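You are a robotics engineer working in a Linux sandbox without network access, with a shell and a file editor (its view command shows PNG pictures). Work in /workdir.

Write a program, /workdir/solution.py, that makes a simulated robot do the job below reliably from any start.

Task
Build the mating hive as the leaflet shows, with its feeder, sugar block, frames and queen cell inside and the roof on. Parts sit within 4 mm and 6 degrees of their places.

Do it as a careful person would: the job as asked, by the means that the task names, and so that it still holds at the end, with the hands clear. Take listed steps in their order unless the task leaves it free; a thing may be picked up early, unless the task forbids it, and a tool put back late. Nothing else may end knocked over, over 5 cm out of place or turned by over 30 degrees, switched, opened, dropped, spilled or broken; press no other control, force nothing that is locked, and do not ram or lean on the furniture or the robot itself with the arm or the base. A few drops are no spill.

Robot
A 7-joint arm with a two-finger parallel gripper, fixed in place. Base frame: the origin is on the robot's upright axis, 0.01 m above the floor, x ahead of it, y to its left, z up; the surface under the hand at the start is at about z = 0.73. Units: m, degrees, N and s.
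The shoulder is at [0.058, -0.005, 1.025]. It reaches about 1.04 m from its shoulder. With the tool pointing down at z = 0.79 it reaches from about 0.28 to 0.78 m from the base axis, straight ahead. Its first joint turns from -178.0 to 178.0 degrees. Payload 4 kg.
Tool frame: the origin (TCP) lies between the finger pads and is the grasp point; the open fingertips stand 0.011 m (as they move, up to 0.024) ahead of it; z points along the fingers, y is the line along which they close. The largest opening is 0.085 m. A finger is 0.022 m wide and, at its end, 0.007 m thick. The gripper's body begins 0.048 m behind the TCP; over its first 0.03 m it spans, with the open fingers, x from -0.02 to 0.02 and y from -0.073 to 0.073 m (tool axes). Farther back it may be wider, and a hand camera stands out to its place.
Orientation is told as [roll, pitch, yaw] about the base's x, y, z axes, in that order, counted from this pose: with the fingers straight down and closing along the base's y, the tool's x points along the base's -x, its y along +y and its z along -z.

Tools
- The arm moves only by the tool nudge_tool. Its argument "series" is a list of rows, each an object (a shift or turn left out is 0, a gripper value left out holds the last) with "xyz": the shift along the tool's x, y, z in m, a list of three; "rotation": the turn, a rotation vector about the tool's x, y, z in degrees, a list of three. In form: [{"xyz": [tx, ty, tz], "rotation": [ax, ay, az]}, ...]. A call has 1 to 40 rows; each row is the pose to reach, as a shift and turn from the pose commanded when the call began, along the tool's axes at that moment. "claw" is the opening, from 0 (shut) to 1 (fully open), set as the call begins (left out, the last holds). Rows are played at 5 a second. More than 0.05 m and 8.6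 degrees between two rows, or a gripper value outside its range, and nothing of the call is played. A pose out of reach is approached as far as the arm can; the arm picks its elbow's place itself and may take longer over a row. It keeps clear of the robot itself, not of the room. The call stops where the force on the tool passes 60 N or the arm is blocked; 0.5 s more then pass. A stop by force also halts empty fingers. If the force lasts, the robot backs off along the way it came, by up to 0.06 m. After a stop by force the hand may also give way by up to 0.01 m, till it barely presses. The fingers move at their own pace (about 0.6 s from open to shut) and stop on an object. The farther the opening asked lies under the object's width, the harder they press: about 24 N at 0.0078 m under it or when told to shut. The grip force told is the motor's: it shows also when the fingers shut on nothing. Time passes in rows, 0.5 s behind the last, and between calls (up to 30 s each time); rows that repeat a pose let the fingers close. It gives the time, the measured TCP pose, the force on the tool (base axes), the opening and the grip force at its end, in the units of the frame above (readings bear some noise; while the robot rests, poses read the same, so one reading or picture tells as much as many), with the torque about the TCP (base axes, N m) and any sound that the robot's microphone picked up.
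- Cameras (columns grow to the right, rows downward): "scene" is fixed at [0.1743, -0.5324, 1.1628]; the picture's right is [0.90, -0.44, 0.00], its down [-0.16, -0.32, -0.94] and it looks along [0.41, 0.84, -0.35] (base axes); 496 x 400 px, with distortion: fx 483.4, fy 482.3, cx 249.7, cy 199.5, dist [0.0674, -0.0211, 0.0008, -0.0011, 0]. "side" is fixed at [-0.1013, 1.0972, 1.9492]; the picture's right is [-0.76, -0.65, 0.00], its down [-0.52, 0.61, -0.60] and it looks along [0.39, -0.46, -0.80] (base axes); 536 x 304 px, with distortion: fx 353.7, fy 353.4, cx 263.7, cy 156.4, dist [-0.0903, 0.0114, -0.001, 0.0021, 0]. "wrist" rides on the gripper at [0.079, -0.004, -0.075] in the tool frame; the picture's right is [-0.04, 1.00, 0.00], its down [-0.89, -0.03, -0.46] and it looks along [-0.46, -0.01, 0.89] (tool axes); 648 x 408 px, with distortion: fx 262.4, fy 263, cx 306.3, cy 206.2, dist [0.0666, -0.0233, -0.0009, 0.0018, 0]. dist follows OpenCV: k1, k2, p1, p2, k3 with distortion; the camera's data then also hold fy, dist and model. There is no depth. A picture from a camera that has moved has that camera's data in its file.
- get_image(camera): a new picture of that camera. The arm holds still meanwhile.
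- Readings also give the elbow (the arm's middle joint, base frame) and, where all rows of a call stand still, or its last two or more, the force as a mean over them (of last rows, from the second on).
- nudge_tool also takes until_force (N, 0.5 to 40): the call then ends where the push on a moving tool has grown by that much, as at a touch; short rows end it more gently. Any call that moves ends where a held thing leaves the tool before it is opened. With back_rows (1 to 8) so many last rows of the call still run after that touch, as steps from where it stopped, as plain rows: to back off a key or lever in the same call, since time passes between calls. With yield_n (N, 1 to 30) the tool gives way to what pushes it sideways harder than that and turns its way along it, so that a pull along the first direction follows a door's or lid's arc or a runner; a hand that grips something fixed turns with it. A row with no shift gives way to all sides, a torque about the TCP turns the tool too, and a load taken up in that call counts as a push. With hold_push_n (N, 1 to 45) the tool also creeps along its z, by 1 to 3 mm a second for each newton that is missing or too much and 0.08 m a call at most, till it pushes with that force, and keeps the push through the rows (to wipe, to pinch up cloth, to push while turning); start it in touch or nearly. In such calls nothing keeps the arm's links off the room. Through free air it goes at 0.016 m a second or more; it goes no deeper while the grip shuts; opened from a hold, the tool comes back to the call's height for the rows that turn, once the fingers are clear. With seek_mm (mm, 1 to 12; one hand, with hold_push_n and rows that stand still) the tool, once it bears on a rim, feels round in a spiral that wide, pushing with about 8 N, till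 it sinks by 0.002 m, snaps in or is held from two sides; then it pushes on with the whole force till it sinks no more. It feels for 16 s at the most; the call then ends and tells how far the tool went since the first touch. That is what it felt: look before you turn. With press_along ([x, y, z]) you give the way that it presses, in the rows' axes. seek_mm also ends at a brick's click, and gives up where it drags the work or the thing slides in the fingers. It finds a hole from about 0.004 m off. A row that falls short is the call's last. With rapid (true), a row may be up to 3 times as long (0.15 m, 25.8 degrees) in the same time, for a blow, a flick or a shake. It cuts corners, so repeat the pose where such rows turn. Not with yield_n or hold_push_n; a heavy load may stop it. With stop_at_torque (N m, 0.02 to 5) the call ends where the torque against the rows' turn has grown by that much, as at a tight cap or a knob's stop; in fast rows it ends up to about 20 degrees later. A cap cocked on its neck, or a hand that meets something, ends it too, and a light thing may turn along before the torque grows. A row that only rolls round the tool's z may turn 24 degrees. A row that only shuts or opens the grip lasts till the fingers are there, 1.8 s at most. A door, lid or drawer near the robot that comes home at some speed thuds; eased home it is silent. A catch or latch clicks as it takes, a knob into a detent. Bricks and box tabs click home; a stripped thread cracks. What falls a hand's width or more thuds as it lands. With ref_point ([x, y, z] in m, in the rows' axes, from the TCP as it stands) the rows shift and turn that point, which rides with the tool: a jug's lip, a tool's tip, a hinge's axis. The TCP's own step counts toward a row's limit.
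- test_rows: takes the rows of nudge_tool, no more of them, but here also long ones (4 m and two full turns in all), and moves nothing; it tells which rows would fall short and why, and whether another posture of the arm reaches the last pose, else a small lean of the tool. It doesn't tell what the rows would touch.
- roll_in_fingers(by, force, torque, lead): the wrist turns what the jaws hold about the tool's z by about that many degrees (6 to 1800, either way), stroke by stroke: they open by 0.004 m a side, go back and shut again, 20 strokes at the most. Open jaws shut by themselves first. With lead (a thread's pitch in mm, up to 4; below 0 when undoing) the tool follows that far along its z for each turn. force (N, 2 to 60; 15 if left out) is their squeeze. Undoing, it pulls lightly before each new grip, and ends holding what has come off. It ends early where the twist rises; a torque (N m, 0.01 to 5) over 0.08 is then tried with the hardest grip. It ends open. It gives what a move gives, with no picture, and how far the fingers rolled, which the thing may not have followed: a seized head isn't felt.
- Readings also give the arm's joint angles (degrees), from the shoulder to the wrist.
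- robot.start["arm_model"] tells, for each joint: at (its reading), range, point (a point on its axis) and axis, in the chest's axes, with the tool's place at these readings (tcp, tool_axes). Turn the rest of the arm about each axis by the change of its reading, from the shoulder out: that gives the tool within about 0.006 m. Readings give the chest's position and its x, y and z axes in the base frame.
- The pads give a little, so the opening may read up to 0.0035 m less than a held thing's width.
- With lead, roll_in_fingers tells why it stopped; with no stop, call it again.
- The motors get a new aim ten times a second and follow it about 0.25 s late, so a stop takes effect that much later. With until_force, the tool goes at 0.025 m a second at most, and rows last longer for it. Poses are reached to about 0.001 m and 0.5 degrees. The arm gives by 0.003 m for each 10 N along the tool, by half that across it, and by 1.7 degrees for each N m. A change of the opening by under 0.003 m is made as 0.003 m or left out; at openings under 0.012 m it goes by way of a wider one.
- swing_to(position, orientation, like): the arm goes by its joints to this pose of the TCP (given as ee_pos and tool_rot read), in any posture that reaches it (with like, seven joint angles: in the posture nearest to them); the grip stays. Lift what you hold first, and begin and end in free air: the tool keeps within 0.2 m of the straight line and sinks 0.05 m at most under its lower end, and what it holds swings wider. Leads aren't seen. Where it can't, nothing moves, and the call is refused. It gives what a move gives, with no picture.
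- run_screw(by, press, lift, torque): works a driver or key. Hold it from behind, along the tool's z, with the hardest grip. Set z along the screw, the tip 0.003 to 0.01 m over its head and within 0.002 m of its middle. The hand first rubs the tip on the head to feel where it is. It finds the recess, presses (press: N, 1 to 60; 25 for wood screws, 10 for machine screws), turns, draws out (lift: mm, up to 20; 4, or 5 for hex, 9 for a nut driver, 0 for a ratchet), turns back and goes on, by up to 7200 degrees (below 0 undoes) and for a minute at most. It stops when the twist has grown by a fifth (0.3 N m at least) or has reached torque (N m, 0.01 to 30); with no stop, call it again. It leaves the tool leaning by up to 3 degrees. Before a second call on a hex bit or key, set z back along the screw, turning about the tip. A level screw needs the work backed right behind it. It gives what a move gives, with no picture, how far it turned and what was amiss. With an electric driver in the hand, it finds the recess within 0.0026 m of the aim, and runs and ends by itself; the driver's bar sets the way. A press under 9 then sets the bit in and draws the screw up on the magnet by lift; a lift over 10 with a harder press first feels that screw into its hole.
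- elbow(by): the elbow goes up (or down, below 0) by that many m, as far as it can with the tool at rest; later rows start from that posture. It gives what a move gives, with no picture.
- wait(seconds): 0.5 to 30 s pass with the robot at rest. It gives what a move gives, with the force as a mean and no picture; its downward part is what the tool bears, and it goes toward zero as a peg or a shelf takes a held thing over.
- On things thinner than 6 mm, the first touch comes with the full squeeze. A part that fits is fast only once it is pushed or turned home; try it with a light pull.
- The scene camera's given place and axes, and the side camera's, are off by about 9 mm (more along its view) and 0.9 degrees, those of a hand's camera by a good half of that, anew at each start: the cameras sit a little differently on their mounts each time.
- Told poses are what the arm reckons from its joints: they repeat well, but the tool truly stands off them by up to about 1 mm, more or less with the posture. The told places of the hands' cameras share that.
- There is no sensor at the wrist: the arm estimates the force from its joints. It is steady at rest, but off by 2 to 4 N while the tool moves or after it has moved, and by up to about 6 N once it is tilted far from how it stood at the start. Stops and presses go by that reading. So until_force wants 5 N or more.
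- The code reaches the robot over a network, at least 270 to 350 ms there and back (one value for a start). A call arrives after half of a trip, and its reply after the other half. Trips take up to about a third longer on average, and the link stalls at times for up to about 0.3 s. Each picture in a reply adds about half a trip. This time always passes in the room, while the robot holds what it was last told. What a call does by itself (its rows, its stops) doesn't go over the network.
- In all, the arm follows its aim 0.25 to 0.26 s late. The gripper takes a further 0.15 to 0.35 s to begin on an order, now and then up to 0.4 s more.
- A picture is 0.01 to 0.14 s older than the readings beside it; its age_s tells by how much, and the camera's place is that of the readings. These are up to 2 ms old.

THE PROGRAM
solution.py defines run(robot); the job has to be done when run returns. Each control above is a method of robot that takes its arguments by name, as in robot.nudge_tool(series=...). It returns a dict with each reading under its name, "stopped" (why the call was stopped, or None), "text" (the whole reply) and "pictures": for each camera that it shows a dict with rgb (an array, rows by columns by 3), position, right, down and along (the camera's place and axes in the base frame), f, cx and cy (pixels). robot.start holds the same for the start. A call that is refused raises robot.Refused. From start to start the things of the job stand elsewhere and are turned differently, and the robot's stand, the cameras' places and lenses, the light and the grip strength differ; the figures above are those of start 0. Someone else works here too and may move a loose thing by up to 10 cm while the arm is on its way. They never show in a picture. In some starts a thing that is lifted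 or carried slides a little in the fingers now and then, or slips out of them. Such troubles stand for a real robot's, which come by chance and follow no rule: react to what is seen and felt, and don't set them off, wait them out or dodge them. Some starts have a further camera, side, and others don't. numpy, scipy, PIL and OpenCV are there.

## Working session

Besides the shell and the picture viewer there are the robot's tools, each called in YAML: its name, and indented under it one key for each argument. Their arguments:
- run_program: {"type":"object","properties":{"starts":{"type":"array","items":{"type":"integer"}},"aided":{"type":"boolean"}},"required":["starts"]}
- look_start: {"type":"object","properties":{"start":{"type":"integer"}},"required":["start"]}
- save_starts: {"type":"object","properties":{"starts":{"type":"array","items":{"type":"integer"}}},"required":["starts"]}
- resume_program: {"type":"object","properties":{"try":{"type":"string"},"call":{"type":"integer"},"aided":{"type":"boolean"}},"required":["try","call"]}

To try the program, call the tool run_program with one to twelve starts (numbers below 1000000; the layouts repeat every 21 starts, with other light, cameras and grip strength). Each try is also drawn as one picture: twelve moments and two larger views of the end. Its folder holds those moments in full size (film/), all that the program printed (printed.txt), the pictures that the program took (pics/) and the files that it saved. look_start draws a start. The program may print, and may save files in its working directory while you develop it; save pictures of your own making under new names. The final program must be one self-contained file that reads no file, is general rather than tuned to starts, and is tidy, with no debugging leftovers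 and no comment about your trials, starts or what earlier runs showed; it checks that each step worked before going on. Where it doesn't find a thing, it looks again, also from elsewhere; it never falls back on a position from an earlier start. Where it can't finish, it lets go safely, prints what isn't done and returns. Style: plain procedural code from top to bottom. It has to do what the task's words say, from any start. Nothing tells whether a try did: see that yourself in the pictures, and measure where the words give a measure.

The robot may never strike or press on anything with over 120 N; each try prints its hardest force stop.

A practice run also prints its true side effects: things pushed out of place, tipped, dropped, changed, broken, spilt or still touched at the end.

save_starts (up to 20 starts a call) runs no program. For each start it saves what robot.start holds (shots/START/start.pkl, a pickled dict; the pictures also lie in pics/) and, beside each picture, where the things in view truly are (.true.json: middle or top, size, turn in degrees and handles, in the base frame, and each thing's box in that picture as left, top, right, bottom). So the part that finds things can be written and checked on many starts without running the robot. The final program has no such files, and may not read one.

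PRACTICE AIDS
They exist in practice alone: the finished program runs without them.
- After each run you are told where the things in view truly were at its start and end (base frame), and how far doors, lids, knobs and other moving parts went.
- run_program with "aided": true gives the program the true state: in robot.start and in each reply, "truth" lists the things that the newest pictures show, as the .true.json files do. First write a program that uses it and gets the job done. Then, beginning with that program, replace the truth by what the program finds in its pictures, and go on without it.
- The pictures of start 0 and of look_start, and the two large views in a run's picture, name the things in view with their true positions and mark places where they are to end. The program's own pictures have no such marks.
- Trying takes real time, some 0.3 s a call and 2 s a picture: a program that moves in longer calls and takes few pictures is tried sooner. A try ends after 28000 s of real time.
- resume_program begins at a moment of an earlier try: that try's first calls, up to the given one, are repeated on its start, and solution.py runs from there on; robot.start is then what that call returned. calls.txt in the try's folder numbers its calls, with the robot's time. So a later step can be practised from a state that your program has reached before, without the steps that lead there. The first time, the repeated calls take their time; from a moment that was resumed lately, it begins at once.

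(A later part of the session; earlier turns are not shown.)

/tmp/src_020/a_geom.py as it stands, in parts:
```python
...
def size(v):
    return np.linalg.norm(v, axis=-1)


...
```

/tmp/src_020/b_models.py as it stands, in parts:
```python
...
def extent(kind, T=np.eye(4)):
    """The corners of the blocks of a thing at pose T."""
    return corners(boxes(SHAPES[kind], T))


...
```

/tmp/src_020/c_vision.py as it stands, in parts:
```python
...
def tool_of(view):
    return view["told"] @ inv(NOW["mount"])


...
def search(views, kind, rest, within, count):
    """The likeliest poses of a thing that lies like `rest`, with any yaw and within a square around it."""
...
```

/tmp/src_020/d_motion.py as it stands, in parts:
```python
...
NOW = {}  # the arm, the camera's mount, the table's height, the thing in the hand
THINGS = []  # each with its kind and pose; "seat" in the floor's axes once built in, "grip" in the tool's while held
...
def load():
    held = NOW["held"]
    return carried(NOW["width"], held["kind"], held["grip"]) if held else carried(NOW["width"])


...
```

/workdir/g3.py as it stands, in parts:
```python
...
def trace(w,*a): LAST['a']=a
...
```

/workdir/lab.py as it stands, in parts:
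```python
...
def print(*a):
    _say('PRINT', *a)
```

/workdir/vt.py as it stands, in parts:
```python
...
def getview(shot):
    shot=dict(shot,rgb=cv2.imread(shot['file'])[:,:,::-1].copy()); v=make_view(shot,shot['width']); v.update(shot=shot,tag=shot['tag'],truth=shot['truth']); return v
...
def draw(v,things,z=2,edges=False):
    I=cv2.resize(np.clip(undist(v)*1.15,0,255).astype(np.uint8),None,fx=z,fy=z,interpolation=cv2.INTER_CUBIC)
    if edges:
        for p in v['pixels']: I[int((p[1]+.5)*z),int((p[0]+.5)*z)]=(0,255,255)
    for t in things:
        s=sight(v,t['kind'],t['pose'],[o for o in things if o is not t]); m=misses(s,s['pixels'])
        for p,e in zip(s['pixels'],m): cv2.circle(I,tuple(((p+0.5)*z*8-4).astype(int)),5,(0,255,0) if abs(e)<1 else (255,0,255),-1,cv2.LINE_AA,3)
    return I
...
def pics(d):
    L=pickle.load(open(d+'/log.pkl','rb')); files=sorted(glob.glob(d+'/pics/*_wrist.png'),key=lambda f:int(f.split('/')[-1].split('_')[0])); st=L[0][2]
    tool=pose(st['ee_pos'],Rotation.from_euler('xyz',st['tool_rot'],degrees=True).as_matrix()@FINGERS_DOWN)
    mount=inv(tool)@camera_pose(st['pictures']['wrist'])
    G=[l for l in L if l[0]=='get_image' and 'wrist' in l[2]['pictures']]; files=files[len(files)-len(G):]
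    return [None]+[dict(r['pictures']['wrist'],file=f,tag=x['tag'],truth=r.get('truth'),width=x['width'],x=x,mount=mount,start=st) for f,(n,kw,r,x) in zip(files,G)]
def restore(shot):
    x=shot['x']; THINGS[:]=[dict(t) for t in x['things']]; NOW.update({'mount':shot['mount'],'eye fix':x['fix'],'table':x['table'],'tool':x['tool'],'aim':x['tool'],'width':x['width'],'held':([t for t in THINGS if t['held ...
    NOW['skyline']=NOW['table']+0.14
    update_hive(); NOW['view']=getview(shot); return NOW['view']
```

```bash
cd /workdir && cat src/f_look.py; grep -h "KNOWN" runs/01[3-9]*/trace.txt runs/020*/trace.txt | cut -c1-170 | grep -v '\[\]$' | head -50
```

```text
# ---------------------------------------------------------------- keeping track of the things

RESTING = spread(0.01, 0.001, 0.15, 4)
ROUGH = spread(0.01, 0.008, 1, 3)
FREE = spread(0.01, 0.01, 8, 8)


def model_of(thing):
    """The shape by which a thing is recognised, and the things that it stands for."""
    if thing["kind"] == "floor":
        return "hive", [thing] + [t for t in THINGS if "seat" in t]
    return thing["kind"], [thing]


def update_hive():
    """The hive's shape is the floor's with those of the parts built in so far."""
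    SHAPES["hive"] = SHAPES["floor"] + [b for t in THINGS if "seat" in t for b in set_at(t["kind"], t["seat"][:3, 3])]
    OUTLINES.pop("hive", None)


def relocate(thing, T):
    """Note a new pose for a thing, and for those that stand on it."""
    riders = [t for t in all_but(thing, NOW["held"]) if "seat" in t and thing["kind"] == "floor"
              or t["kind"] in GRIPS and origin_of(t)["base"] is thing]
    for rider in riders:
        rider["pose"] = T @ inv(thing["pose"]) @ rider["pose"]
    thing["pose"] = T


def measure(views, thing, T, within, doubt):
    name, group = model_of(thing)
    return fit(views, name, T, all_but(*group), level_spans(name, within), doubt)


def measure_freely(views, thing, T):
    """Fit a thing that may stand higher or lower than at T, or lean."""
    name, group = model_of(thing)
    for spans in (np.diag([0, 0, 0.012, 12 * DEG, 12 * DEG, 0])[2:5], np.eye(6)[:3] * 0.008, level_spans(name, 0.003)):
        result = fit(views, name, T, all_but(*group), spans, FREE)
        T = result["pose"]
    return result


def both_ways(thing, T):
    """T, and T turned end for end if the thing looks nearly the same that way."""
    return [T] + [T @ upright((0, 0, 0), np.pi)] * (thing["kind"] in ("side wall", "cover"))


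def merit(result):
    """How well a fit bears out that the thing is there."""
    return result["support"] * (0.4 + 0.6 * result["paint"]) * result["expected"] / (result["expected"] + 8)


def evidence(result):
    """Like the merit, but more in favour of a fit that accounts for many edges."""
    return merit(result) * result["expected"] ** 0.25


def convincing(result):
    return result["expected"] > 5 and result["support"] > 0.45 and result["support"] + 0.3 * result["paint"] > 0.65


def fit_grip(view, name, T, fingers, sure, spans):
    """Fit the held part; `sure` and `spans` (mm, degrees) tell how it may shift and turn in the axes of `fingers`."""
    axes, units = fingers[:3, :3], np.repeat([MM, DEG], 3)
    lever = np.block([[axes, np.cross(axes.T, T[:3, 3] - fingers[:3, 3]).T], [np.zeros((3, 3)), axes]])
    steps = np.diag(spans * units)[np.argsort(spans)[3:]]
    return fit([view], name, T, [], steps @ lever.T, lever @ np.diag((sure * units) ** 2) @ lever.T)


def learn_grip(view, T):
    """Note that the held part is at T, and just where the view shows its edges, to see later if it slides."""
    held = NOW["held"]
    s = sight(view, held["kind"], T, [])
    miss, rates = misses(s, s["pixels"]), dot(s["rates"].swapaxes(1, 2), s["normal"][:, None])[:, :3]
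    edges = {name: values[s["index"]] for name, values in outline(held["kind"]).items()}
    edges["point"] = edges["point"] + (miss / dot(rates, rates))[:, None] * rates @ T[:3, :3]
    found, across = np.abs(miss) < 2.5, np.abs(s["normal"][:, 1]) > 0.8
    copies = found * np.where(across, np.clip(found.sum() // (2 * (found & across).sum() + 1), 1, 6), 1)
    SHAPES["held"] = SHAPES[held["kind"]]
    OUTLINES["held"] = {name: np.repeat(values, copies, axis=0) for name, values in edges.items()}
    held["pose"], held["grip"] = T, inv(tool_of(view)) @ T
    held["first grip"], held["touched"] = held["grip"], False
    held["plumb"] = pose(axes=spin([0, np.arctan2(*-tool_of(view)[2, [0, 2]]), 0]))


def measure_grip(view):
    """See how the held part sits between the fingers: as before, slid down, or turned between the pads."""
    held, tool = NOW["held"], tool_of(view)
    T, plumb, twist = tool @ held["first grip"], tool @ held["plumb"], held["width"] / 0.025
    changes = [(0.0, [0.3, 0.5, 0.3, 0.2, 0.1, 0.25], [0, 0, 0, 0, 0, 0]),
               (4 * MM, [0.4, 0.5, 2.5, 0.2, 0.2, 0.25], [0, 0, 7, 0, 0, 0]),
               (2 * MM, [0.8, 0.5, 4, twist, 4, 0.5], [0, 0, 10, 2 * twist, 16, 0])]
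    results = [fit_grip(view, "held", shifted(T, down * plumb[:3, 2]), plumb, *rest) for down, *rest in changes]
    best = np.argmax(np.array([r["sharp"] for r in results]) - [0, 0.07, 0.13 if held["touched"] else 0.22])
    held["grip"] = inv(tool) @ results[best]["pose"]
    held["pose"] = NOW["tool"] @ held["grip"]
    trace("grip", results, best)
    if best:
        held["first grip"] = held["grip"]


def look(robot):
    NOW["view"] = make_view(robot.get_image(camera="wrist")["pictures"]["wrist"], NOW["width"])
    if NOW["held"]:
        measure_grip(NOW["view"])
    return NOW["view"]


def blur_from(T, thing):
    """How unsure a thing's position would be after a look from the tool pose T."""
    name, group = model_of(thing)
    s = sight(dict(NOW["view"], told=T @ NOW["mount"], width=NOW["width"]), name, thing["pose"], all_but(*group))
    rates = dot(s["rates"].swapaxes(1, 2), s["normal"][:, None])
    doubt = np.linalg.inv(rates.T @ (rates * 0.1 * s["weight"][:, None]) + np.linalg.inv(spread(0.01, 0.001, 0.2, 3)))
    return np.sqrt(doubt[0, 0] + doubt[1, 1] + doubt[5, 5] * 0.01 * (name not in ROUND))


def lookouts(thing, T):
    """Tool poses near T from which the camera sees a thing well, the best first."""
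    rows, obstacles = load(), boxes_of(all_but(NOW["held"]))
    offsets = [np.zeros(3)] + [spin([0, 0, k * np.pi / 4]) @ [far, 0, up] for k in range(8)
                               for far, up in ((0.06, 0.0), (0.13, 0.03), (0.22, 0.05))]
    options = [(eased(shifted(T, offset)), size(offset)) for offset in offsets]
    options = [(blur_from(P, thing) * (1 + 4 * far), P) for P, far in options if strain(P) < 1
               and depth_under(P, rows) < 0.012 and room_along([P], rows, obstacles) > 0.015]
    return [P for _, P in sorted(options, key=lambda option: option[0])]


def near(A, B, shift, turn=360):
    step = gap(A, B)
    return size(step[:3]) < shift and size(step[3:]) < turn * DEG


def confirm(robot, thing, T):
    """Look at a thing from near the tool pose T, and seek it if it isn't there; False if it had moved."""
    before, shown = thing["pose"], False
    for lookout in lookouts(thing, T)[:2]:
        travel(robot, lookout)
        views = [look(robot)]
        results = [measure(views, thing, guess, 0.008, RESTING) for guess in both_ways(thing, before)]
        if merit(results[0]) < 0.7 and thing["kind"] != "floor":
            results += sweep(views, thing, [before], 0.12, RESTING)
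        result = max(results, key=lambda r: merit(r) + 0.03 * (r is results[0]))
        trace("confirm", thing, result)
        shown = shown or result["expected"] > 40
        if convincing(result):
            relocate(thing, result["pose"])
            break
    else:
        if shown or not NOW["held"]:
            seek(robot, thing)
    return near(before, thing["pose"], 0.012, 360 if symmetries(thing["kind"], thing["pose"]) > 2 else 10)


def track(view, thing):
    """Correct a thing's pose a little by a close view; False if the view shows that it isn't there."""
    result = measure([view], thing, thing["pose"], 0.002, spread(0.0015, 0.0007, 0.12, 0.8))
    trace("track", thing, result)
    if convincing(result):
        relocate(thing, result["pose"])
    return result["expected"] < 30 or result["support"] > 0.3


def guide_offset(view, kind):
    """How far the parts that take up this kind of part stand off their own places."""
    offsets = [np.zeros(3)]
    for guide in all_of(GUIDES.get(kind)):
        result = measure([view], guide, guide["pose"], 0.001, spread(0.0006, 0.0003, 0.05, 0.3))
        trace("guide", guide, result)
        if convincing(result):
            offsets.append(gap(guide["pose"], result["pose"])[:3] * [1, 1, 0])
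    return np.mean(offsets[1:] or offsets, axis=0)
  26   68.8 KNOWN 18 [] excluder [ 1.2  0.6 -0.1  2.3]
  25   62.4 KNOWN 18 [] excluder [ 0.7  0.8 -0.5  2.2]
  25   65.0 KNOWN 18 [] excluder [ 0.1 -0.3  0.2  2.2]
  26   70.8 KNOWN 18 [] feeder [ 0.2  0.4 59.6 -0.3] sugar block [ 441.0 -239.5    0.8  -87.9]
```

```bash
cd /workdir && cat > q1.py <<'E'
from vt import *
import vt; vt.trace=lambda *a:None
P=pics('runs/020_start98')
restore(P[11])
ims=[]
for k in (3,11):
    v=getview(P[k]); ims.append(draw(v,[t for t in THINGS if t['kind'] in('feeder','sugar block')],z=2))
cv2.imwrite('v/a.png',np.vstack(ims))
for k in range(1,12):
    print(k,[(t['name'],t['centre'],t['size'] if 'size' in t else None,t['tilt']) for t in P[k]['truth'] if t['name'] in('sugar block','hive feeder')])
E
python q1.py
```

```text
1 [('hive feeder', [0.41, 0.008, 0.768], [0.047, 0.085, 0.058], 0), ('sugar block', [0.413, -0.109, 0.775], [0.037, 0.072, 0.072], 0)]
2 [('hive feeder', [0.41, 0.008, 0.768], [0.047, 0.085, 0.058], 0), ('sugar block', [0.413, -0.109, 0.775], [0.037, 0.072, 0.072], 0)]
3 [('hive feeder', [0.41, 0.008, 0.768], [0.047, 0.085, 0.058], 0), ('sugar block', [0.413, -0.109, 0.775], [0.037, 0.072, 0.072], 0)]
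4 [('hive feeder', [0.41, 0.008, 0.768], [0.047, 0.085, 0.058], 0), ('sugar block', [0.413, -0.109, 0.775], [0.037, 0.072, 0.072], 0)]
5 [('hive feeder', [0.41, 0.008, 0.768], [0.047, 0.085, 0.058], 0), ('sugar block', [0.413, -0.109, 0.775], [0.037, 0.072, 0.072], 0)]
6 [('hive feeder', [0.41, 0.008, 0.768], [0.047, 0.085, 0.058], 0), ('sugar block', [0.413, -0.109, 0.775], [0.037, 0.072, 0.072], 0)]
7 [('hive feeder', [0.41, 0.008, 0.768], [0.047, 0.085, 0.058], 0), ('sugar block', [0.413, -0.109, 0.775], [0.037, 0.072, 0.072], 0)]
8 [('hive feeder', [0.41, 0.008, 0.768], [0.047, 0.085, 0.058], 0), ('sugar block', [0.413, -0.109, 0.775], [0.037, 0.072, 0.072], 0)]
9 [('hive feeder', [0.41, 0.008, 0.768], [0.047, 0.085, 0.058], 0), ('sugar block', [0.413, -0.109, 0.775], [0.037, 0.072, 0.072], 0)]
10 [('hive feeder', [0.41, 0.008, 0.768], [0.047, 0.085, 0.058], 0), ('sugar block', [0.413, -0.109, 0.775], [0.037, 0.072, 0.072], 0)]
11 [('hive feeder', [0.41, 0.008, 0.768], [0.047, 0.085, 0.058], 0), ('sugar block', [0.413, -0.109, 0.775], [0.037, 0.072, 0.072], 0)]
```

View /workdir/v/a.png

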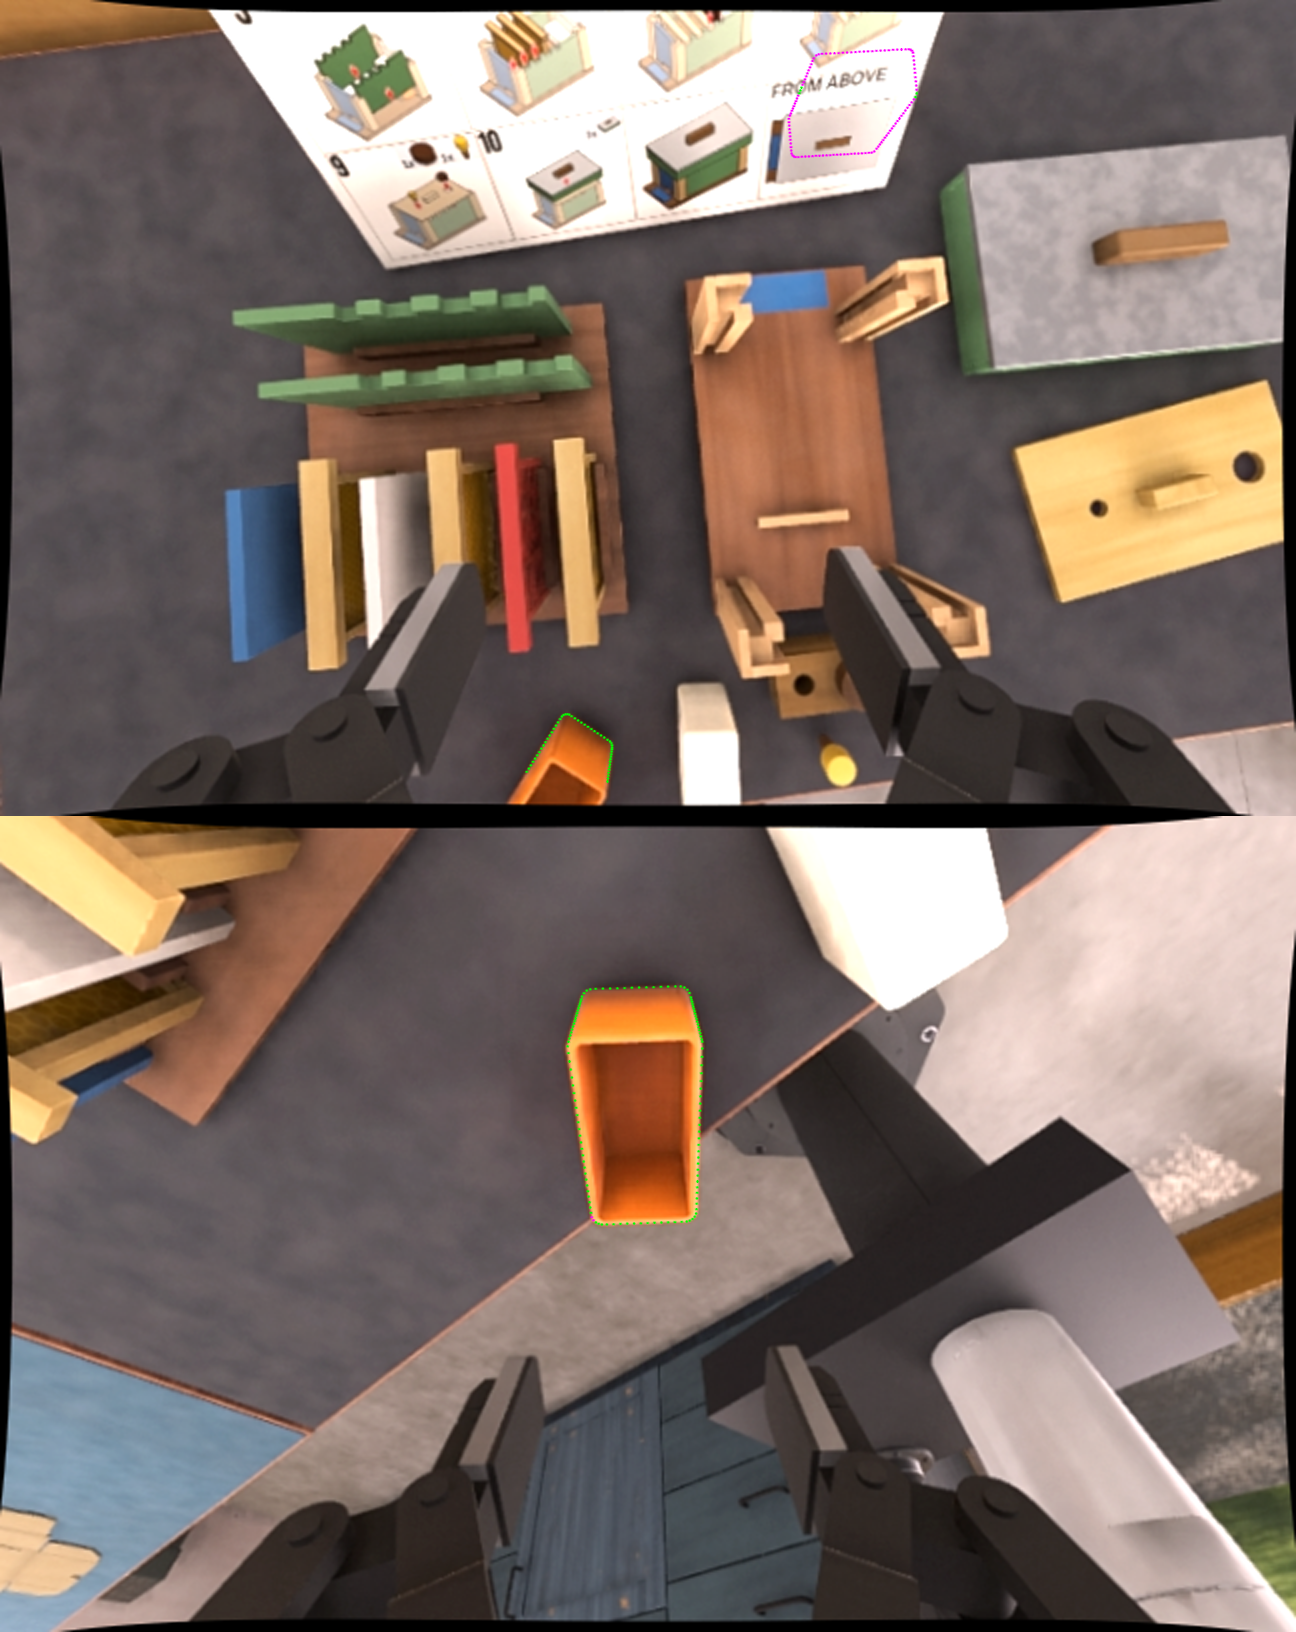

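```bash
cd /workdir && python - <<'E'
import glob,re,collections,numpy as np
S=collections.defaultdict(list)
for f in glob.glob('runs/01[3-9]*/trace.txt')+glob.glob('runs/020*/trace.txt'):
    for l in open(f):
        if 'KNOWN' in l: break
        m=re.search(r'guesses ([a-z ]+) ([\d.]+)',l)
        if m: S[m[1]].append(float(m[2]))
for k,v in S.items(): print(k,len(v),np.sort(v)[:8],np.median(v))
E
grep -h PLACED runs/020_start104/trace.txt | tail -3; grep -h "PLACED\|SLIDE" runs/020_start95/trace.txt | cut -c1-100; python - <<'E'
import pickle,numpy as np
for s in (95,104):
    L=pickle.load(open('/workdir/runs/020_start%d/log.pkl'%s,'rb'))
    last=None
    for i,(n,kw,r,x) in enumerate(L):
        if n=='get_image':
            T={t['name']:t for t in r['truth']}
            if 'hive floor' in T:
                f=T['hive floor']; a=np.radians(f['yaw']); R=np.array([[np.cos(a),np.sin(a)],[-np.sin(a),np.cos(a)]])
                o=[(k,np.round(R@(np.array(T[k]['centre'][:2])-f['centre'][:2])*1e3-[16,0],0).tolist(),T[k]['tilt']) for k in (('hive feeder','sugar block') if s==95 else ('queen cell',)) if k in T]
                if o!=last: print(s,i,o)
                last=o
E
```

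```text
roof 64 [0.83 0.86 0.87 0.87 0.87 0.88 0.88 0.88] 0.92
cover 64 [0.62 0.63 0.72 0.74 0.75 0.76 0.76 0.77] 0.825
leaflet 64 [0.61 0.61 0.63 0.66 0.68 0.71 0.71 0.72] 0.84
full stand 64 [0.55 0.57 0.57 0.59 0.62 0.63 0.65 0.66] 0.725
side wall 128 [0.67 0.67 0.68 0.7  0.7  0.71 0.71 0.71] 0.8
entrance wall 64 [0.61 0.62 0.63 0.65 0.67 0.68 0.69 0.71] 0.795
end wall 64 [0.66 0.66 0.67 0.69 0.69 0.71 0.71 0.71] 0.815
feeder 66 [0.26 0.32 0.68 0.7  0.7  0.71 0.71 0.72] 0.84
sugar block 64 [0.57 0.78 0.8  0.82 0.85 0.85 0.85 0.86] 0.95
plug block 64 [0.63 0.63 0.65 0.66 0.71 0.72 0.73 0.74] 0.825
bung 64 [0.45 0.49 0.49 0.54 0.56 0.57 0.57 0.58] 0.69
queen cell 64 [0.55 0.56 0.56 0.57 0.57 0.58 0.58 0.59] 0.67
 404  884.7 PLACED bung [ 0.1  0.1 -0.8] tilt 0 z 0.116
 433  947.3 PLACED queen cell [-1.2 -0.2 -0.6] tilt 0 z 0.094
 465 1012.5 PLACED roof [ 0.6  1.0 -0.5] tilt 0 z 0.108
  54  155.4 PLACED feeder [-0.8  0.2 -0.2] tilt 0 z 0.016
  81  213.1 PLACED sugar block [ 0.7 -2.4 -0.5] tilt 0 z 0.02
 112  275.7 PLACED end wall [ 1.1 -0.9 -0.1] tilt 0 z 0.016
 112  275.7 PLAN ('entrance wall', -104.85, 0, 16) cost 0.8 width 27.0 tilt 5 SLIDE q [-25.3  31.6 -
 156  375.0 PLACED entrance wall [ 1.1 -0.6 -0.2] tilt 0 z 0.016
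 191  446.2 PLACED side wall [ 1.0  0.6 -0.2] tilt 0 z 0.016
 191  446.2 PLAN ('side wall', 0, 59.95, 16) cost 0.4 width 9.4 tilt 5 SLIDE q [ 29.9  54.2  13.8  4
 234  544.1 PLACED side wall [-0.6 -0.5 -0.5] tilt 0 z 0.016
 234  544.1 PLAN ('frame', -74.8, 0, 28.1) cost 0.0 width 9.4 tilt 0 SLIDE q [ 24.2  55.0  24.7  44.
 271  624.7 PLACED frame [ 0.6  0.9 -0.4] tilt 0 z 0.028
 309  708.8 PLACED frame [ 2.0 -0.6 -0.8] tilt 0 z 0.028
 335  762.8 PLACED frame [-0.0 -0.6 -0.6] tilt 0 z 0.028
 361  815.9 PLACED excluder [ 0.7  0.7 -1.1] tilt 0 z 0.028
 393  879.7 PLACED cover [-1.2  0.1 -1.0] tilt 0 z 0.116
 427  954.5 PLACED bung [ 0.1  1.3 -1.1] tilt 0 z 0.116
 456 1014.4 PLACED queen cell [-0.7 -0.1 -0.6] tilt 0 z 0.094
 492 1086.2 PLACED roof [-1.3  0.6 -0.4] tilt 0 z 0.108
95 5 [('hive feeder', [49.0, 161.0], 0), ('sugar block', [186.0, 117.0], 0)]
95 38 [('hive feeder', [35.0, 44.0], 0), ('sugar block', [186.0, 117.0], 0)]
95 42 [('hive feeder', [75.0, 0.0], 0), ('sugar block', [186.0, 117.0], 0)]
95 46 [('hive feeder', [76.0, -1.0], 0), ('sugar block', [186.0, 117.0], 0)]
95 48 [('hive feeder', [75.0, -1.0], 0), ('sugar block', [186.0, 117.0], 0)]
95 66 [('hive feeder', [75.0, -1.0], 0), ('sugar block', [35.0, 44.0], 1)]
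95 70 [('hive feeder', [75.0, -1.0], 0), ('sugar block', [75.0, 0.0], 0)]
95 75 [('hive feeder', [75.0, -1.0], 0), ('sugar block', [75.0, 1.0], 0)]
95 126 [('hive feeder', [75.0, -0.0], 0), ('sugar block', [75.0, 1.0], 0)]
95 205 [('hive feeder', [74.0, 1.0], 0), ('sugar block', [73.0, 5.0], 0)]
95 248 [('hive feeder', [74.0, 2.0], 0), ('sugar block', [73.0, 4.0], 0)]
95 384 [('hive feeder', [74.0, 2.0], 0), ('sugar block', [73.0, 5.0], 0)]
104 5 [('queen cell', [-32.0, 117.0], 0)]
104 134 [('queen cell', [-34.0, 115.0], 0)]
104 418 [('queen cell', [-58.0, 1.0], 0)]
104 421 [('queen cell', [-59.0, 1.0], 1)]
104 426 [('queen cell', [-59.0, 1.0], 0)]
```

```bash
cd /workdir && cat src/b_models.py | head -110
```

```text
# ---------------------------------------------------------------- the shapes of the things (mm)

def block(x0, x1, y0, y1, z0, z1, colour=None, corner=0.0, rim=None, hole=False):
    """A box whose upright edges are rounded by `corner` and whose level edges by `rim`."""
    low, high = np.sort(np.array([[x0, y0, z0], [x1, y1, z1]]) * MM, axis=0)
    return dict(middle=(low + high) / 2, half=(high - low) / 2, colour=colour, hole=hole,
                corner=corner * MM, rim=(corner if rim is None else rim) * MM)


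def slab(x, y, z0, z1, *rest, **more):
    return block(-x, x, -y, y, z0, z1, *rest, **more)


def disc(radius, z0, z1, colour=None, rim=0.0, x=0.0, hole=False):
    return block(x - radius, x + radius, -radius, radius, z0, z1, colour, radius, rim, hole)


NOTCHES = [(-74.8, 9.7), (-38.8, 9.7), (-2.9, 9.7), (28.0, 6.7)]
TEETH = [-95.25] + [x + side * half for x, half in NOTCHES for side in (-1, 1)] + [95.25]
POST = [(110, 115.9, 44, 71, 122), (88.8, 110, 65.1, 71, 122),
        (95.8, 110, 50.9, 65.1, 116), (88.8, 99.7, 44, 54.8, 116)]
RAILS = [(100, 7.4), (60, 3.3), (20, 7.4), (-20, 5.9), (-60, 7.4), (-100, 5.9)]
SHAPES = {
    "floor": [block(-149.5, 118, -73, 73, 0, 16, "brown", 1.7),
              block(-148, -117.5, -40, 40, 16, 16.2, "blue"),
              block(46.6, 51.5, -36, 36, 16, 22.4, "wood")]
             + [block(a * x0, a * x1, b * y0, b * y1, 16, z, "wood", 0.3)
                for x0, x1, y0, y1, z in POST for a in (1, -1) for b in (1, -1)],
    "stand": [slab(122.3, 125, 0, 8, "brown", 1.0)]
             + [block(x + s * g, x + s * (g + 6.5), -93.5, -6.5, 8, 29.5, "brown")
                for x, g in RAILS for s in (1, -1)]
             + [block(-70, 70, y + s * 5.9, y + s * 12.4, 8, 29.5, "brown")
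                for y in (60, 105) for s in (1, -1)],
    "leaflet": [block(-210, 210, -148.5, 0, -3, 0, "white"), block(-210, 210, 0, 148.5, -3, 0)],
    "plug block": [slab(42, 22, 0, 34, "wood")],
    "feeder": [slab(23.6, 42.6, 0, 58, "orange", 5.1, 2.3),
               slab(20.7, 39.7, 3, 58, "orange", 2.0, 0.0, hole=True)],
    "sugar block": [slab(18.5, 36, 0, 72, "white", 4.5)],
    "end wall": [slab(4.6, 50.3, 0, 100, "white", 0.9)],
    "entrance wall": [slab(4.6, 50.3, 0, 100, "blue", 0.9)],
    "side wall": [slab(95.25, 4.7, 0, 90, "green", 1.3)]
                 + [block(x0, x1, -4.7, 4.7, 90, 100, "green", 1.3)
                    for x0, x1 in zip(TEETH[::2], TEETH[1::2])],
    "frame": [slab(9.1, 64.5, 77.9, 87.6, "wood", 1.1), slab(3, 47.8, 5.7, 77.9), slab(6.3, 47.8, 0, 5.7, "wood")]
             + [block(-6.3, 6.3, s * 47.8, s * 53.5, 0, 77.9, "wood") for s in (1, -1)],
    "excluder": [slab(6.2, 64.5, 77.9, 87.6, "red", 1.1), slab(2.2, 53.3, 0, 77.9, "red")],
    "cover": [slab(109.1, 64.1, 0, 6, "wood", 0.45), slab(25.1, 7.8, 6, 22, "wood", 2.5),
              disc(7.2, 0, 6, "wood", x=-57.2, hole=True), disc(13.1, 0, 6, "wood", x=71.8, hole=True)],
    "bung": [disc(16.9, 5.6, 20, "brick", 0.8), disc(12, 0, 5.6)],
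    "queen cell": [disc(10.5, 27.5, 42, "yellow", 0.8), disc(6.2, 19, 27.5, "yellow"), disc(4.5, 0, 19)],
    "roof": [slab(124.2, 79.4, 0, 41, "grey", 2.1), slab(39.3, 10, 41, 65, "wood", 3)],
}
SLOTS = {"side wall": [(0, 60), (0, 105)], "end wall": [(-100, -50), (-20, -50)], "excluder": [(60, -50)],
         "entrance wall": [(-100, -50), (-20, -50)], "frame": [(-60, -50), (20, -50), (100, -50)]}
ROUND = ("bung", "queen cell")
ONE_WAY = ("floor", "hive", "stand", "full stand", "leaflet", "side wall", "cover")
TOPPLED = {"side wall": [(90, 0), (-90, 0)]}  # turns about x and y, degrees
TOPPLED |= dict.fromkeys(("feeder", "sugar block"), [(0, 90), (90, 0), (180, 0), (0, -90), (-90, 0)])
TOPPLED |= dict.fromkeys(ROUND, [(0, 90), (180, 0)])
TOPPLED |= dict.fromkeys(("end wall", "entrance wall", "frame", "excluder"), [(0, 90), (0, -90)])


def set_at(kind, position, **changes):
    """The blocks of a thing that stands at this position in the axes of another."""
    return [dict(b, middle=b["middle"] + position, **changes) for b in SHAPES[kind]]


def slots_for(kind):
    return [np.array([x, y, 8]) * MM for x, y in SLOTS.get(kind, [])]


SHAPES["full stand"] = (
    SHAPES["stand"] + [b for slot in slots_for("end wall") for b in set_at("end wall", slot, colour=None)]
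    + [b for kind in ("frame", "excluder", "side wall") for slot in slots_for(kind) for b in set_at(kind, slot)])


def fingertip(width):
    """How far the fingertips stand ahead of the TCP at this opening."""
    return np.sqrt(0.0575 ** 2 - (width / 2 - 0.0057) ** 2) - 0.033


def hand_shape(width):
    """The hand in the tool's axes; the last three blocks are the wrist and the camera."""
    h, t = width / 2 / MM, fingertip(width) / MM
    finger = [(11, h, h + 7.5, t - 16, t), (11, h, h + 12, t - 38, t - 16),
              (14, h + 1, h + 18, t - 46, t - 32), (19.5, h + 1, h + 31, t - 58, t - 42),
              (19.5, 6, max(h + 31, 64), -96, t - 58)]
    return ([block(-x, x, s * y0, s * y1, z0, z1) for x, y0, y1, z0, z1 in finger for s in (1, -1)]
            + [slab(20, 45, -100, -62), slab(38, 38, -150, -85), block(-60, -35, -20, 20, -128, -82),
               block(-46, 90, -48, 48, -320, -145), block(35, 70, -10, 10, -135, -95),
               block(65, 112, -27, 27, -120, -72)])


def solid(shape):
    return [b for b in shape if not b["hole"]]


def boxes(shape, T):
    """The blocks of a shape at pose T, one to a row: middle, half size and axes."""
    rows = np.array([np.r_[b["middle"], b["half"], T[:3, :3].T.ravel()] for b in solid(shape)])
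    rows[:, :3] = put(T, rows[:, :3])
    return rows


def corners(rows):
    signs = grid(*[[-1, 1]] * 3)
    return (rows[:, None, :3] + (signs * rows[:, None, 3:6]) @ rows[:, 6:].reshape(-1, 3, 3)).reshape(-1, 3)
```

```bash
cd /workdir && cat > fin.py <<'E'
import pickle,numpy as np,sys
NOM={'hive feeder':[(75.5,0)],'sugar block':[(75.5,0)],'end wall':[(104.85,0)],'entrance wall':[(-104.85,0)],'notched hive wall':[(0,59.95),(0,-59.95)],'comb frame':[(-74.8,0),(-38.8,0),(-2.9,0)],'queen excluder':[(28,0)],'inner cover':[(0,0)],'feed hole bung':[(71.8,0)],'queen cell':[(-57.2,0)],'hive roof':[(0,0)]}
for d in sys.argv[1:]:
    L=pickle.load(open(d+'/log.pkl','rb')); last={}
    for i,(n,kw,r,x) in enumerate(L):
        if n=='get_image' and r.get('truth'):
            F=[t for t in r['truth'] if t['name']=='hive floor']
            if not F: continue
            f=F[0]; a=np.radians(f['yaw']); R=np.array([[np.cos(a),np.sin(a)],[-np.sin(a),np.cos(a)]])
            for t in r['truth']:
                if t['name'] in NOM:
                    p=R@(np.array(t['centre'][:2])-f['centre'][:2])*1e3-[15.75,0]
                    for k,q in enumerate(NOM[t['name']]):
                        if np.hypot(*(p-q))<12: last[t['name'],k]=p-q
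    sl=open(d+'/trace.txt').read().count('SLIDE')
    print(d[5:],len(last),'S%d'%sl if sl else '',' '.join('%s(%.0f,%.0f)'%(k[0].split()[-1] if 'sugar' not in k[0] else 'SUGAR',*v) for k,v in last.items() if np.hypot(*v)>2.6))
E
python fin.py runs/01[3457]* runs/020*; sed -n '/^ 191/,/^ 215/p' runs/020_start95/trace.txt | cut -c1-160
```

```text
013_start42 14  
013_start43 14  
013_start45 14  
013_start46 14  roof(2,-12)
014_start44 14  
014_start47 14  
014_start48 14  
014_start49 14  SUGAR(-1,-3)
014_start50 14 S1 
014_start51 14  
014_start52 14  
014_start53 14 S2 feeder(-2,2) SUGAR(-3,3)
014_start54 14  
015_start55 14  
015_start56 14  SUGAR(-2,2)
015_start57 14  
015_start58 5  
015_start59 0  
015_start60 14  
015_start61 14  
015_start62 14  
015_start63 14  
015_start64 14  
015_start65 14  
015_start66 14  
017_start75 14  
017_start76 14  
017_start77 14  
017_start78 14  cover(2,-1) bung(3,-1) cell(4,0)
017_start79 14  
017_start80 14  
017_start81 14  
017_start82 13  cell(6,-0)
017_start83 14  
017_start84 14  
017_start85 14  
017_start86 14  
020_start100 14  
020_start103 14  
020_start104 14  
020_start107 14  
020_start109 14  
020_start111 14  bung(0,3)
020_start115 14 S2 
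020_start89 14  
020_start91 14  
020_start92 14  
020_start95 14 S3 SUGAR(-2,5)
020_start98 0  
 191  446.2   examine floor 0.81/1064/0.86 [-0.5 -0.7  0.1 -0.1 -0.1 -0.1] pic 57
 191  446.2   examine side wall 0.93/219/0.99 [ 1.1  0.4 -0.7 -0.0  0.1  0.1] 0.92/204/1.00 [-0.9  0.4 -1.9 -0.0  1.3  0.2] pic 57
 191  446.2 PLACED side wall [ 1.0  0.6 -0.2] tilt 0 z 0.016
 191  446.2 PLAN ('side wall', 0, 59.95, 16) cost 0.4 width 9.4 tilt 5 SLIDE q [ 29.9  54.2  13.8  44.7  12.1  87.2 -65.3]
 194  462.5   confirm floor 0.84/570/0.90 [ 0.0 -0.0  0.5 -0.1  0.1  0.0] pic 58
 197  466.2   track floor 0.83/555/0.89 [ 0.1  0.3 -0.0  0.0  0.0  0.1] pic 59
 199  473.3  closed 8.8 of 9.4 F [ 1.1 -0.7  0.5]
 202  483.6 PLAN ('side wall', 0, 59.95, 16) cost 7.1 width 50.4 tilt 20  q [ 10.5  56.4   1.3  39.7   0.9  79.2 -26.2]
 205  488.9   confirm side wall 0.94/116/1.00 [ 0.5  0.2 -0.1  0.1 -0.0  0.1] pic 60
 209  493.9   track side wall 0.92/131/1.00 [ 0.0  0.1  0.1  0.0 -0.0  0.0] pic 61
 211  499.7  closed 50.3 of 50.4 F [1.2 0.2 2.3]
 212  499.7   gripped side wall 0.82/168/0.99 [ 0.6 -0.4 -0.1  0.1 -0.3 -0.1] pic 62
 215  508.0   grip 148 0.75 0.75 0.75  pic 63
```

```bash
cd /workdir && python - <<'E'
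import re
L=open('runs/020_start91/trace.txt').read().split('\n')
on=False;n=0
for l in L:
    if l[:4].strip().isdigit() and 248<=int(l[:4])<=335 and 'track' not in l:
        print(l[:170]); n+=1
E
```

```text
 248  566.6   examine floor 0.79/1093/0.72 [-0.0  0.2  0.2 -0.0  0.0  0.0] pic 76
 248  566.6   examine side wall 0.91/249/1.00 [ 1.1  0.3 -0.1  0.2  0.1  0.0] 0.92/249/1.00 [ 0.8  0.3 -0.2  0.3  0.3  0.0] pic 76
 248  566.6 PLACED side wall [ 1.1 -0.4 -0.9] tilt 0 z 0.016
 248  566.6 PLAN ('side wall', 0, -59.95, 16) cost 7.8 width 9.4 tilt 35  q [-33.9  45.0 -26.4  68.3   5.7  52.8  56.4]
 252  574.5   confirm side wall 0.96/120/1.00 [-0.1  0.2  0.1  0.0 -0.0  0.0] pic 77
 257  586.4  closed 8.8 of 9.4 F [-0.9 -0.5  1.1]
 258  586.4   gripped side wall 0.87/87/0.95 [-0.1 -0.5 -0.2  0.1 -0.0 -0.1] pic 79
 262  599.5   grip 93 0.46 0.53 0.58 SLID 1 [-7.3 -0.3 10.5  0.1 -0.0 -0.2] pic 80
 262  599.5   confirm floor 0.76/338/0.62 [-0.8 -0.8  1.0 -0.0  0.0 -0.2] pic 80
 266  604.5   grip 88 0.52 0.53 0.57  pic 81
 266  604.5  aim [-0.2 -0.0  0.6 -0.0  0.0 -0.1] arm [ 0.1  0.2 -0.2 -0.1 -0.1 -0.3] F [ 0.6 -1.4  0.1]
 274  618.0   grip 88 0.49 0.54 0.53  pic 82
 274  618.0  lowered, left 88.4 free [-1.3 -0.4 88.2  0.1 -0.1 -0.1] arm [-0.7 -0.2  1.2  0.0 -0.0  0.0] F [1.8 0.1 2.2]
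 276  620.8   grip 89 0.53 0.54 0.55  pic 83
 276  620.8  lowered, left 81.0 STOP [-6.0  1.3 80.8  0.2 -0.1 -0.1] arm [-5.1  0.6 -0.0  0.2 -0.0  0.2] F [-0.1 -1.0  0.3]
 280  627.1   grip 89 0.51 0.52 0.52  pic 84
 280  627.1   confirm floor 0.72/317/0.63 [-0.1 -0.4  1.1  0.0 -0.0  0.1] pic 84
 283  630.8   grip 90 0.53 0.54 0.55  pic 85
 283  630.8  aim [-0.1  0.1 -0.5  0.1  0.0  0.1] arm [ 0.2 -0.4 -0.4 -0.2 -0.2  0.1] F [ 1.0 -0.5  0.4]
 291  644.4   grip 89 0.55 0.56 0.58  pic 86
 291  644.4  lowered, left 86.3 free [ 0.0 -0.8 86.1 -0.3 -0.1  0.1] arm [-0.0  0.1 -0.3 -0.3 -0.1  0.1] F [ 0.3 -0.1  0.4]
 293  647.9   grip 88 0.34 0.38 0.52 SLID 2 [17.3 -0.2 11.7 -0.1 10.6  0.3] pic 87
 293  647.9  lowered, left 88.3 STOP [ 31.2   0.1  65.4  -0.0 -11.1   0.2] arm [-3.0  0.4  0.6 -0.1 -0.4  0.2] F [ 1.4 -0.3  0.1]
 297  655.1   grip 89 0.41 0.45 0.44  pic 88
 297  655.1   confirm floor 0.70/346/0.55 [ 0.2  0.1  0.4  0.1 -0.1  0.1] pic 88
 300  658.7   grip 89 0.44 0.46 0.46  pic 89
 300  658.7  aim [-0.0  0.2  0.1  0.0 -0.0 -0.0] arm [ 0.3  0.1 -1.2  0.0 -0.1 -0.0] F [ 0.8 -0.8 -0.6]
 308  672.5   grip 89 0.46 0.47 0.51  pic 90
 308  672.5  lowered, left 86.3 free [ 1.7  0.1 86.1  0.1 -0.1 -0.1] arm [-0.0  0.3 -0.4 -0.0 -0.1 -0.2] F [-0.8 -1.0 -0.6]
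 310  675.5   grip 89 0.37 0.42 0.49  pic 91
 310  675.5  lowered, left 73.0 STOP [ 1.2 -0.3 72.9  0.1 -0.1  0.2] arm [-0.1 -0.2  0.0 -0.0 -0.1 -0.1] F [-0.2 -1.0  0.6]
 314  682.3   grip 89 0.27 0.35 0.48 SLID 2 [10.3 -0.1  0.0  0.0  4.5 -0.1] pic 92
 314  682.3   confirm floor 0.70/345/0.57 [ 0.1 -0.2  0.1  0.1 -0.1  0.1] pic 92
 318  687.0   grip 88 0.45 0.45 0.47  pic 93
 318  687.0  aim [ 0.3  0.6 -0.4  0.1 -0.1  0.1] arm [ 0.2 -0.0 -0.3 -0.1 -0.1  0.0] F [ 0.6 -1.8  0.6]
 326  700.3   grip 89 0.45 0.45 0.49  pic 94
 326  700.3  lowered, left 86.3 free [-1.5 -0.6 86.2 -0.3  0.1 -0.2] arm [-0.3  0.2 -0.0 -0.3  0.1 -0.2] F [ 0.3 -1.3  0.0]
 328  702.9   grip 90 0.47 0.46 0.50  pic 95
 328  702.9  lowered, left 80.9 STOP [-1.9 -0.1 80.6 -0.1 -0.2 -0.2] arm [-1.5  0.0  0.0 -0.2 -0.2 -0.2] F [-0.2  1.2  1.8]
 332  709.3   grip 90 0.42 0.46 0.50  pic 96
 332  709.3   confirm floor 0.73/375/0.56 [-0.1 -0.1  0.2  0.0 -0.1  0.0] pic 96
 335  713.1   grip 90 0.46 0.46 0.47  pic 97
 335  713.1  aim [ 0.3  0.2 -0.1 -0.0 -0.1  0.0] arm [-0.3 -0.2 -0.2 -0.2 -0.0  0.0] F [ 0.4 -0.9 -0.5]
```

```bash
cd /workdir && cat g3.py; cat > q2.py <<'E'
from vt import *
import vt; vt.trace=lambda *a:None
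P=pics('runs/020_start91')
ims=[]
for k in (79,80,83,88):
    v=restore(P[k]); h=[t for t in P[k+1]['x']['things'] if t['held']][0]
    NOW['held']=None
    ims.append(draw(v,[dict(kind=h['kind'],pose=tool_of(v)@h['grip'])],z=2)[:,380:900])
cv2.imwrite('v/a.png',np.hstack(ims))
for k in range(78,99):
    h=[t for t in P[k+1]['x']['things'] if t['held']]
    if not h: continue
    v=restore(P[k]); T=tool_of(v)@h[0]['grip']; c=extent('side wall',T); c=(c.max(0)+c.min(0))/2
    print(k,'est tilt %.1f'%np.degrees(np.arccos(T[2,2])),[((np.array(t['centre'])-c)*1e3,t['tilt']) for t in P[k]['truth'] if t['name']=='notched hive wall' and size(t['centre']-c)<0.06])
E
python q2.py
```

```text
from vt import *
from multiprocessing import Pool
np.set_printoptions(precision=1,floatmode='fixed')
INV={v:k for k,v in KIND.items()}
LAST={}
def trace(w,*a): LAST['a']=a
import vt; vt.trace=trace
def one(d):
    P=pics(d); out=[]; h=None; import re; LOW=re.findall(r'pic (\d+)\n.* lowered',open(d+'/trace.txt').read())
    for k in range(1,len(P)-1):
        s=P[k]; H=[t for t in s['x']['things'] if t['held']]; N=[t for t in P[k+1]['x']['things'] if t['held']]
        if not H and not N: continue
        v=restore(s); tool=tool_of(v)
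        if not H:
            h=dict(N[0]); NOW['held']=h; learn_grip(v,tool@h['grip']); base=None; LAST['a']=([],0)
        else:
            NOW['held']=h; h['touched']=h['touched'] or ('%d'%k in LOW); measure_grip(v)
        E=tool@h['grip']; e=extent(h['kind']); c=put(E,(e.max(0)+e.min(0))/2)
        T=[t for t in s['truth'] or [] if t['name']==INV[h['kind']]]
        if not T: continue
        t=min(T,key=lambda t:size(np.array(t['centre'])-c))
        err=(c-np.array(t['centre']))@E[:3,:3]*1e3
        if size(err)>40: continue
        if base is None: base=err
        et=np.degrees(np.arccos(min(1,E[2,2])))
        if H: out.append((d[-2:],k,h['kind'],err-base,et,t['tilt'],[round(r['sharp'],2) for r in LAST['a'][0]],LAST['a'][1],h['width']))
    return out
if __name__=='__main__':
    R=sum(Pool(2).map(one,sys.argv[1:]),[])
    bad=[r for r in R if size(r[3])>2.3 or abs(r[4]-r[5])>1.3]
    for r in bad: print(r[0],r[1],r[2][:8],'w%d'%(r[8]*1e3),r[3],'%.1f/%d'%(r[4],r[5]),*r[6],r[7])
    print(len(R),len(bad),'rms',np.sqrt(np.mean([r[3]**2 for r in R],0)).round(3).tolist(),np.sqrt(np.mean([(r[4]-r[5])**2 for r in R])), np.bincount([r[7] for r in R]))
79 est tilt 0.2 [(array([-0.43,  0.45, -0.97]), 0)]
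80 est tilt 0.1 [(array([-1.3 , -2.07,  7.02]), 2)]
81 est tilt 0.1 [(array([-0.9 , -1.46,  7.19]), 2)]
82 est tilt 0.1 [(array([-0.85, -1.8 ,  7.26]), 2)]
83 est tilt 0.2 [(array([-1.81, -4.45,  6.93]), 7)]
84 est tilt 0.3 [(array([-1.59, -4.34,  6.91]), 7)]
85 est tilt 0.1 [(array([-1.67, -4.19,  7.76]), 7)]
86 est tilt 0.2 [(array([-2.23, -4.42,  7.18]), 7)]
87 est tilt 10.9 [(array([-0.4 ,  1.31,  8.98]), 16)]
88 est tilt 0.3 [(array([-0.58, -0.29,  9.26]), 5)]
89 est tilt 0.2 [(array([-0.66, -0.04,  8.77]), 5)]
90 est tilt 0.2 [(array([-0.22, -0.48,  8.65]), 5)]
91 est tilt 0.2 [(array([-2.04, -4.1 ,  9.67]), 11)]
92 est tilt 4.6 [(array([-0.49,  2.16,  5.22]), 11)]
93 est tilt 0.1 [(array([-0.44,  1.12,  5.82]), 6)]
94 est tilt 0.1 [(array([0.06, 0.89, 5.64]), 6)]
95 est tilt 0.3 [(array([-0.22,  0.68,  5.21]), 7)]
96 est tilt 0.1 [(array([-0.7 ,  0.95,  4.99]), 7)]
97 est tilt 0.2 [(array([-0.41,  1.32,  5.66]), 7)]
98 est tilt 0.2 [(array([-0.77,  1.13,  5.1 ]), 7)]
```

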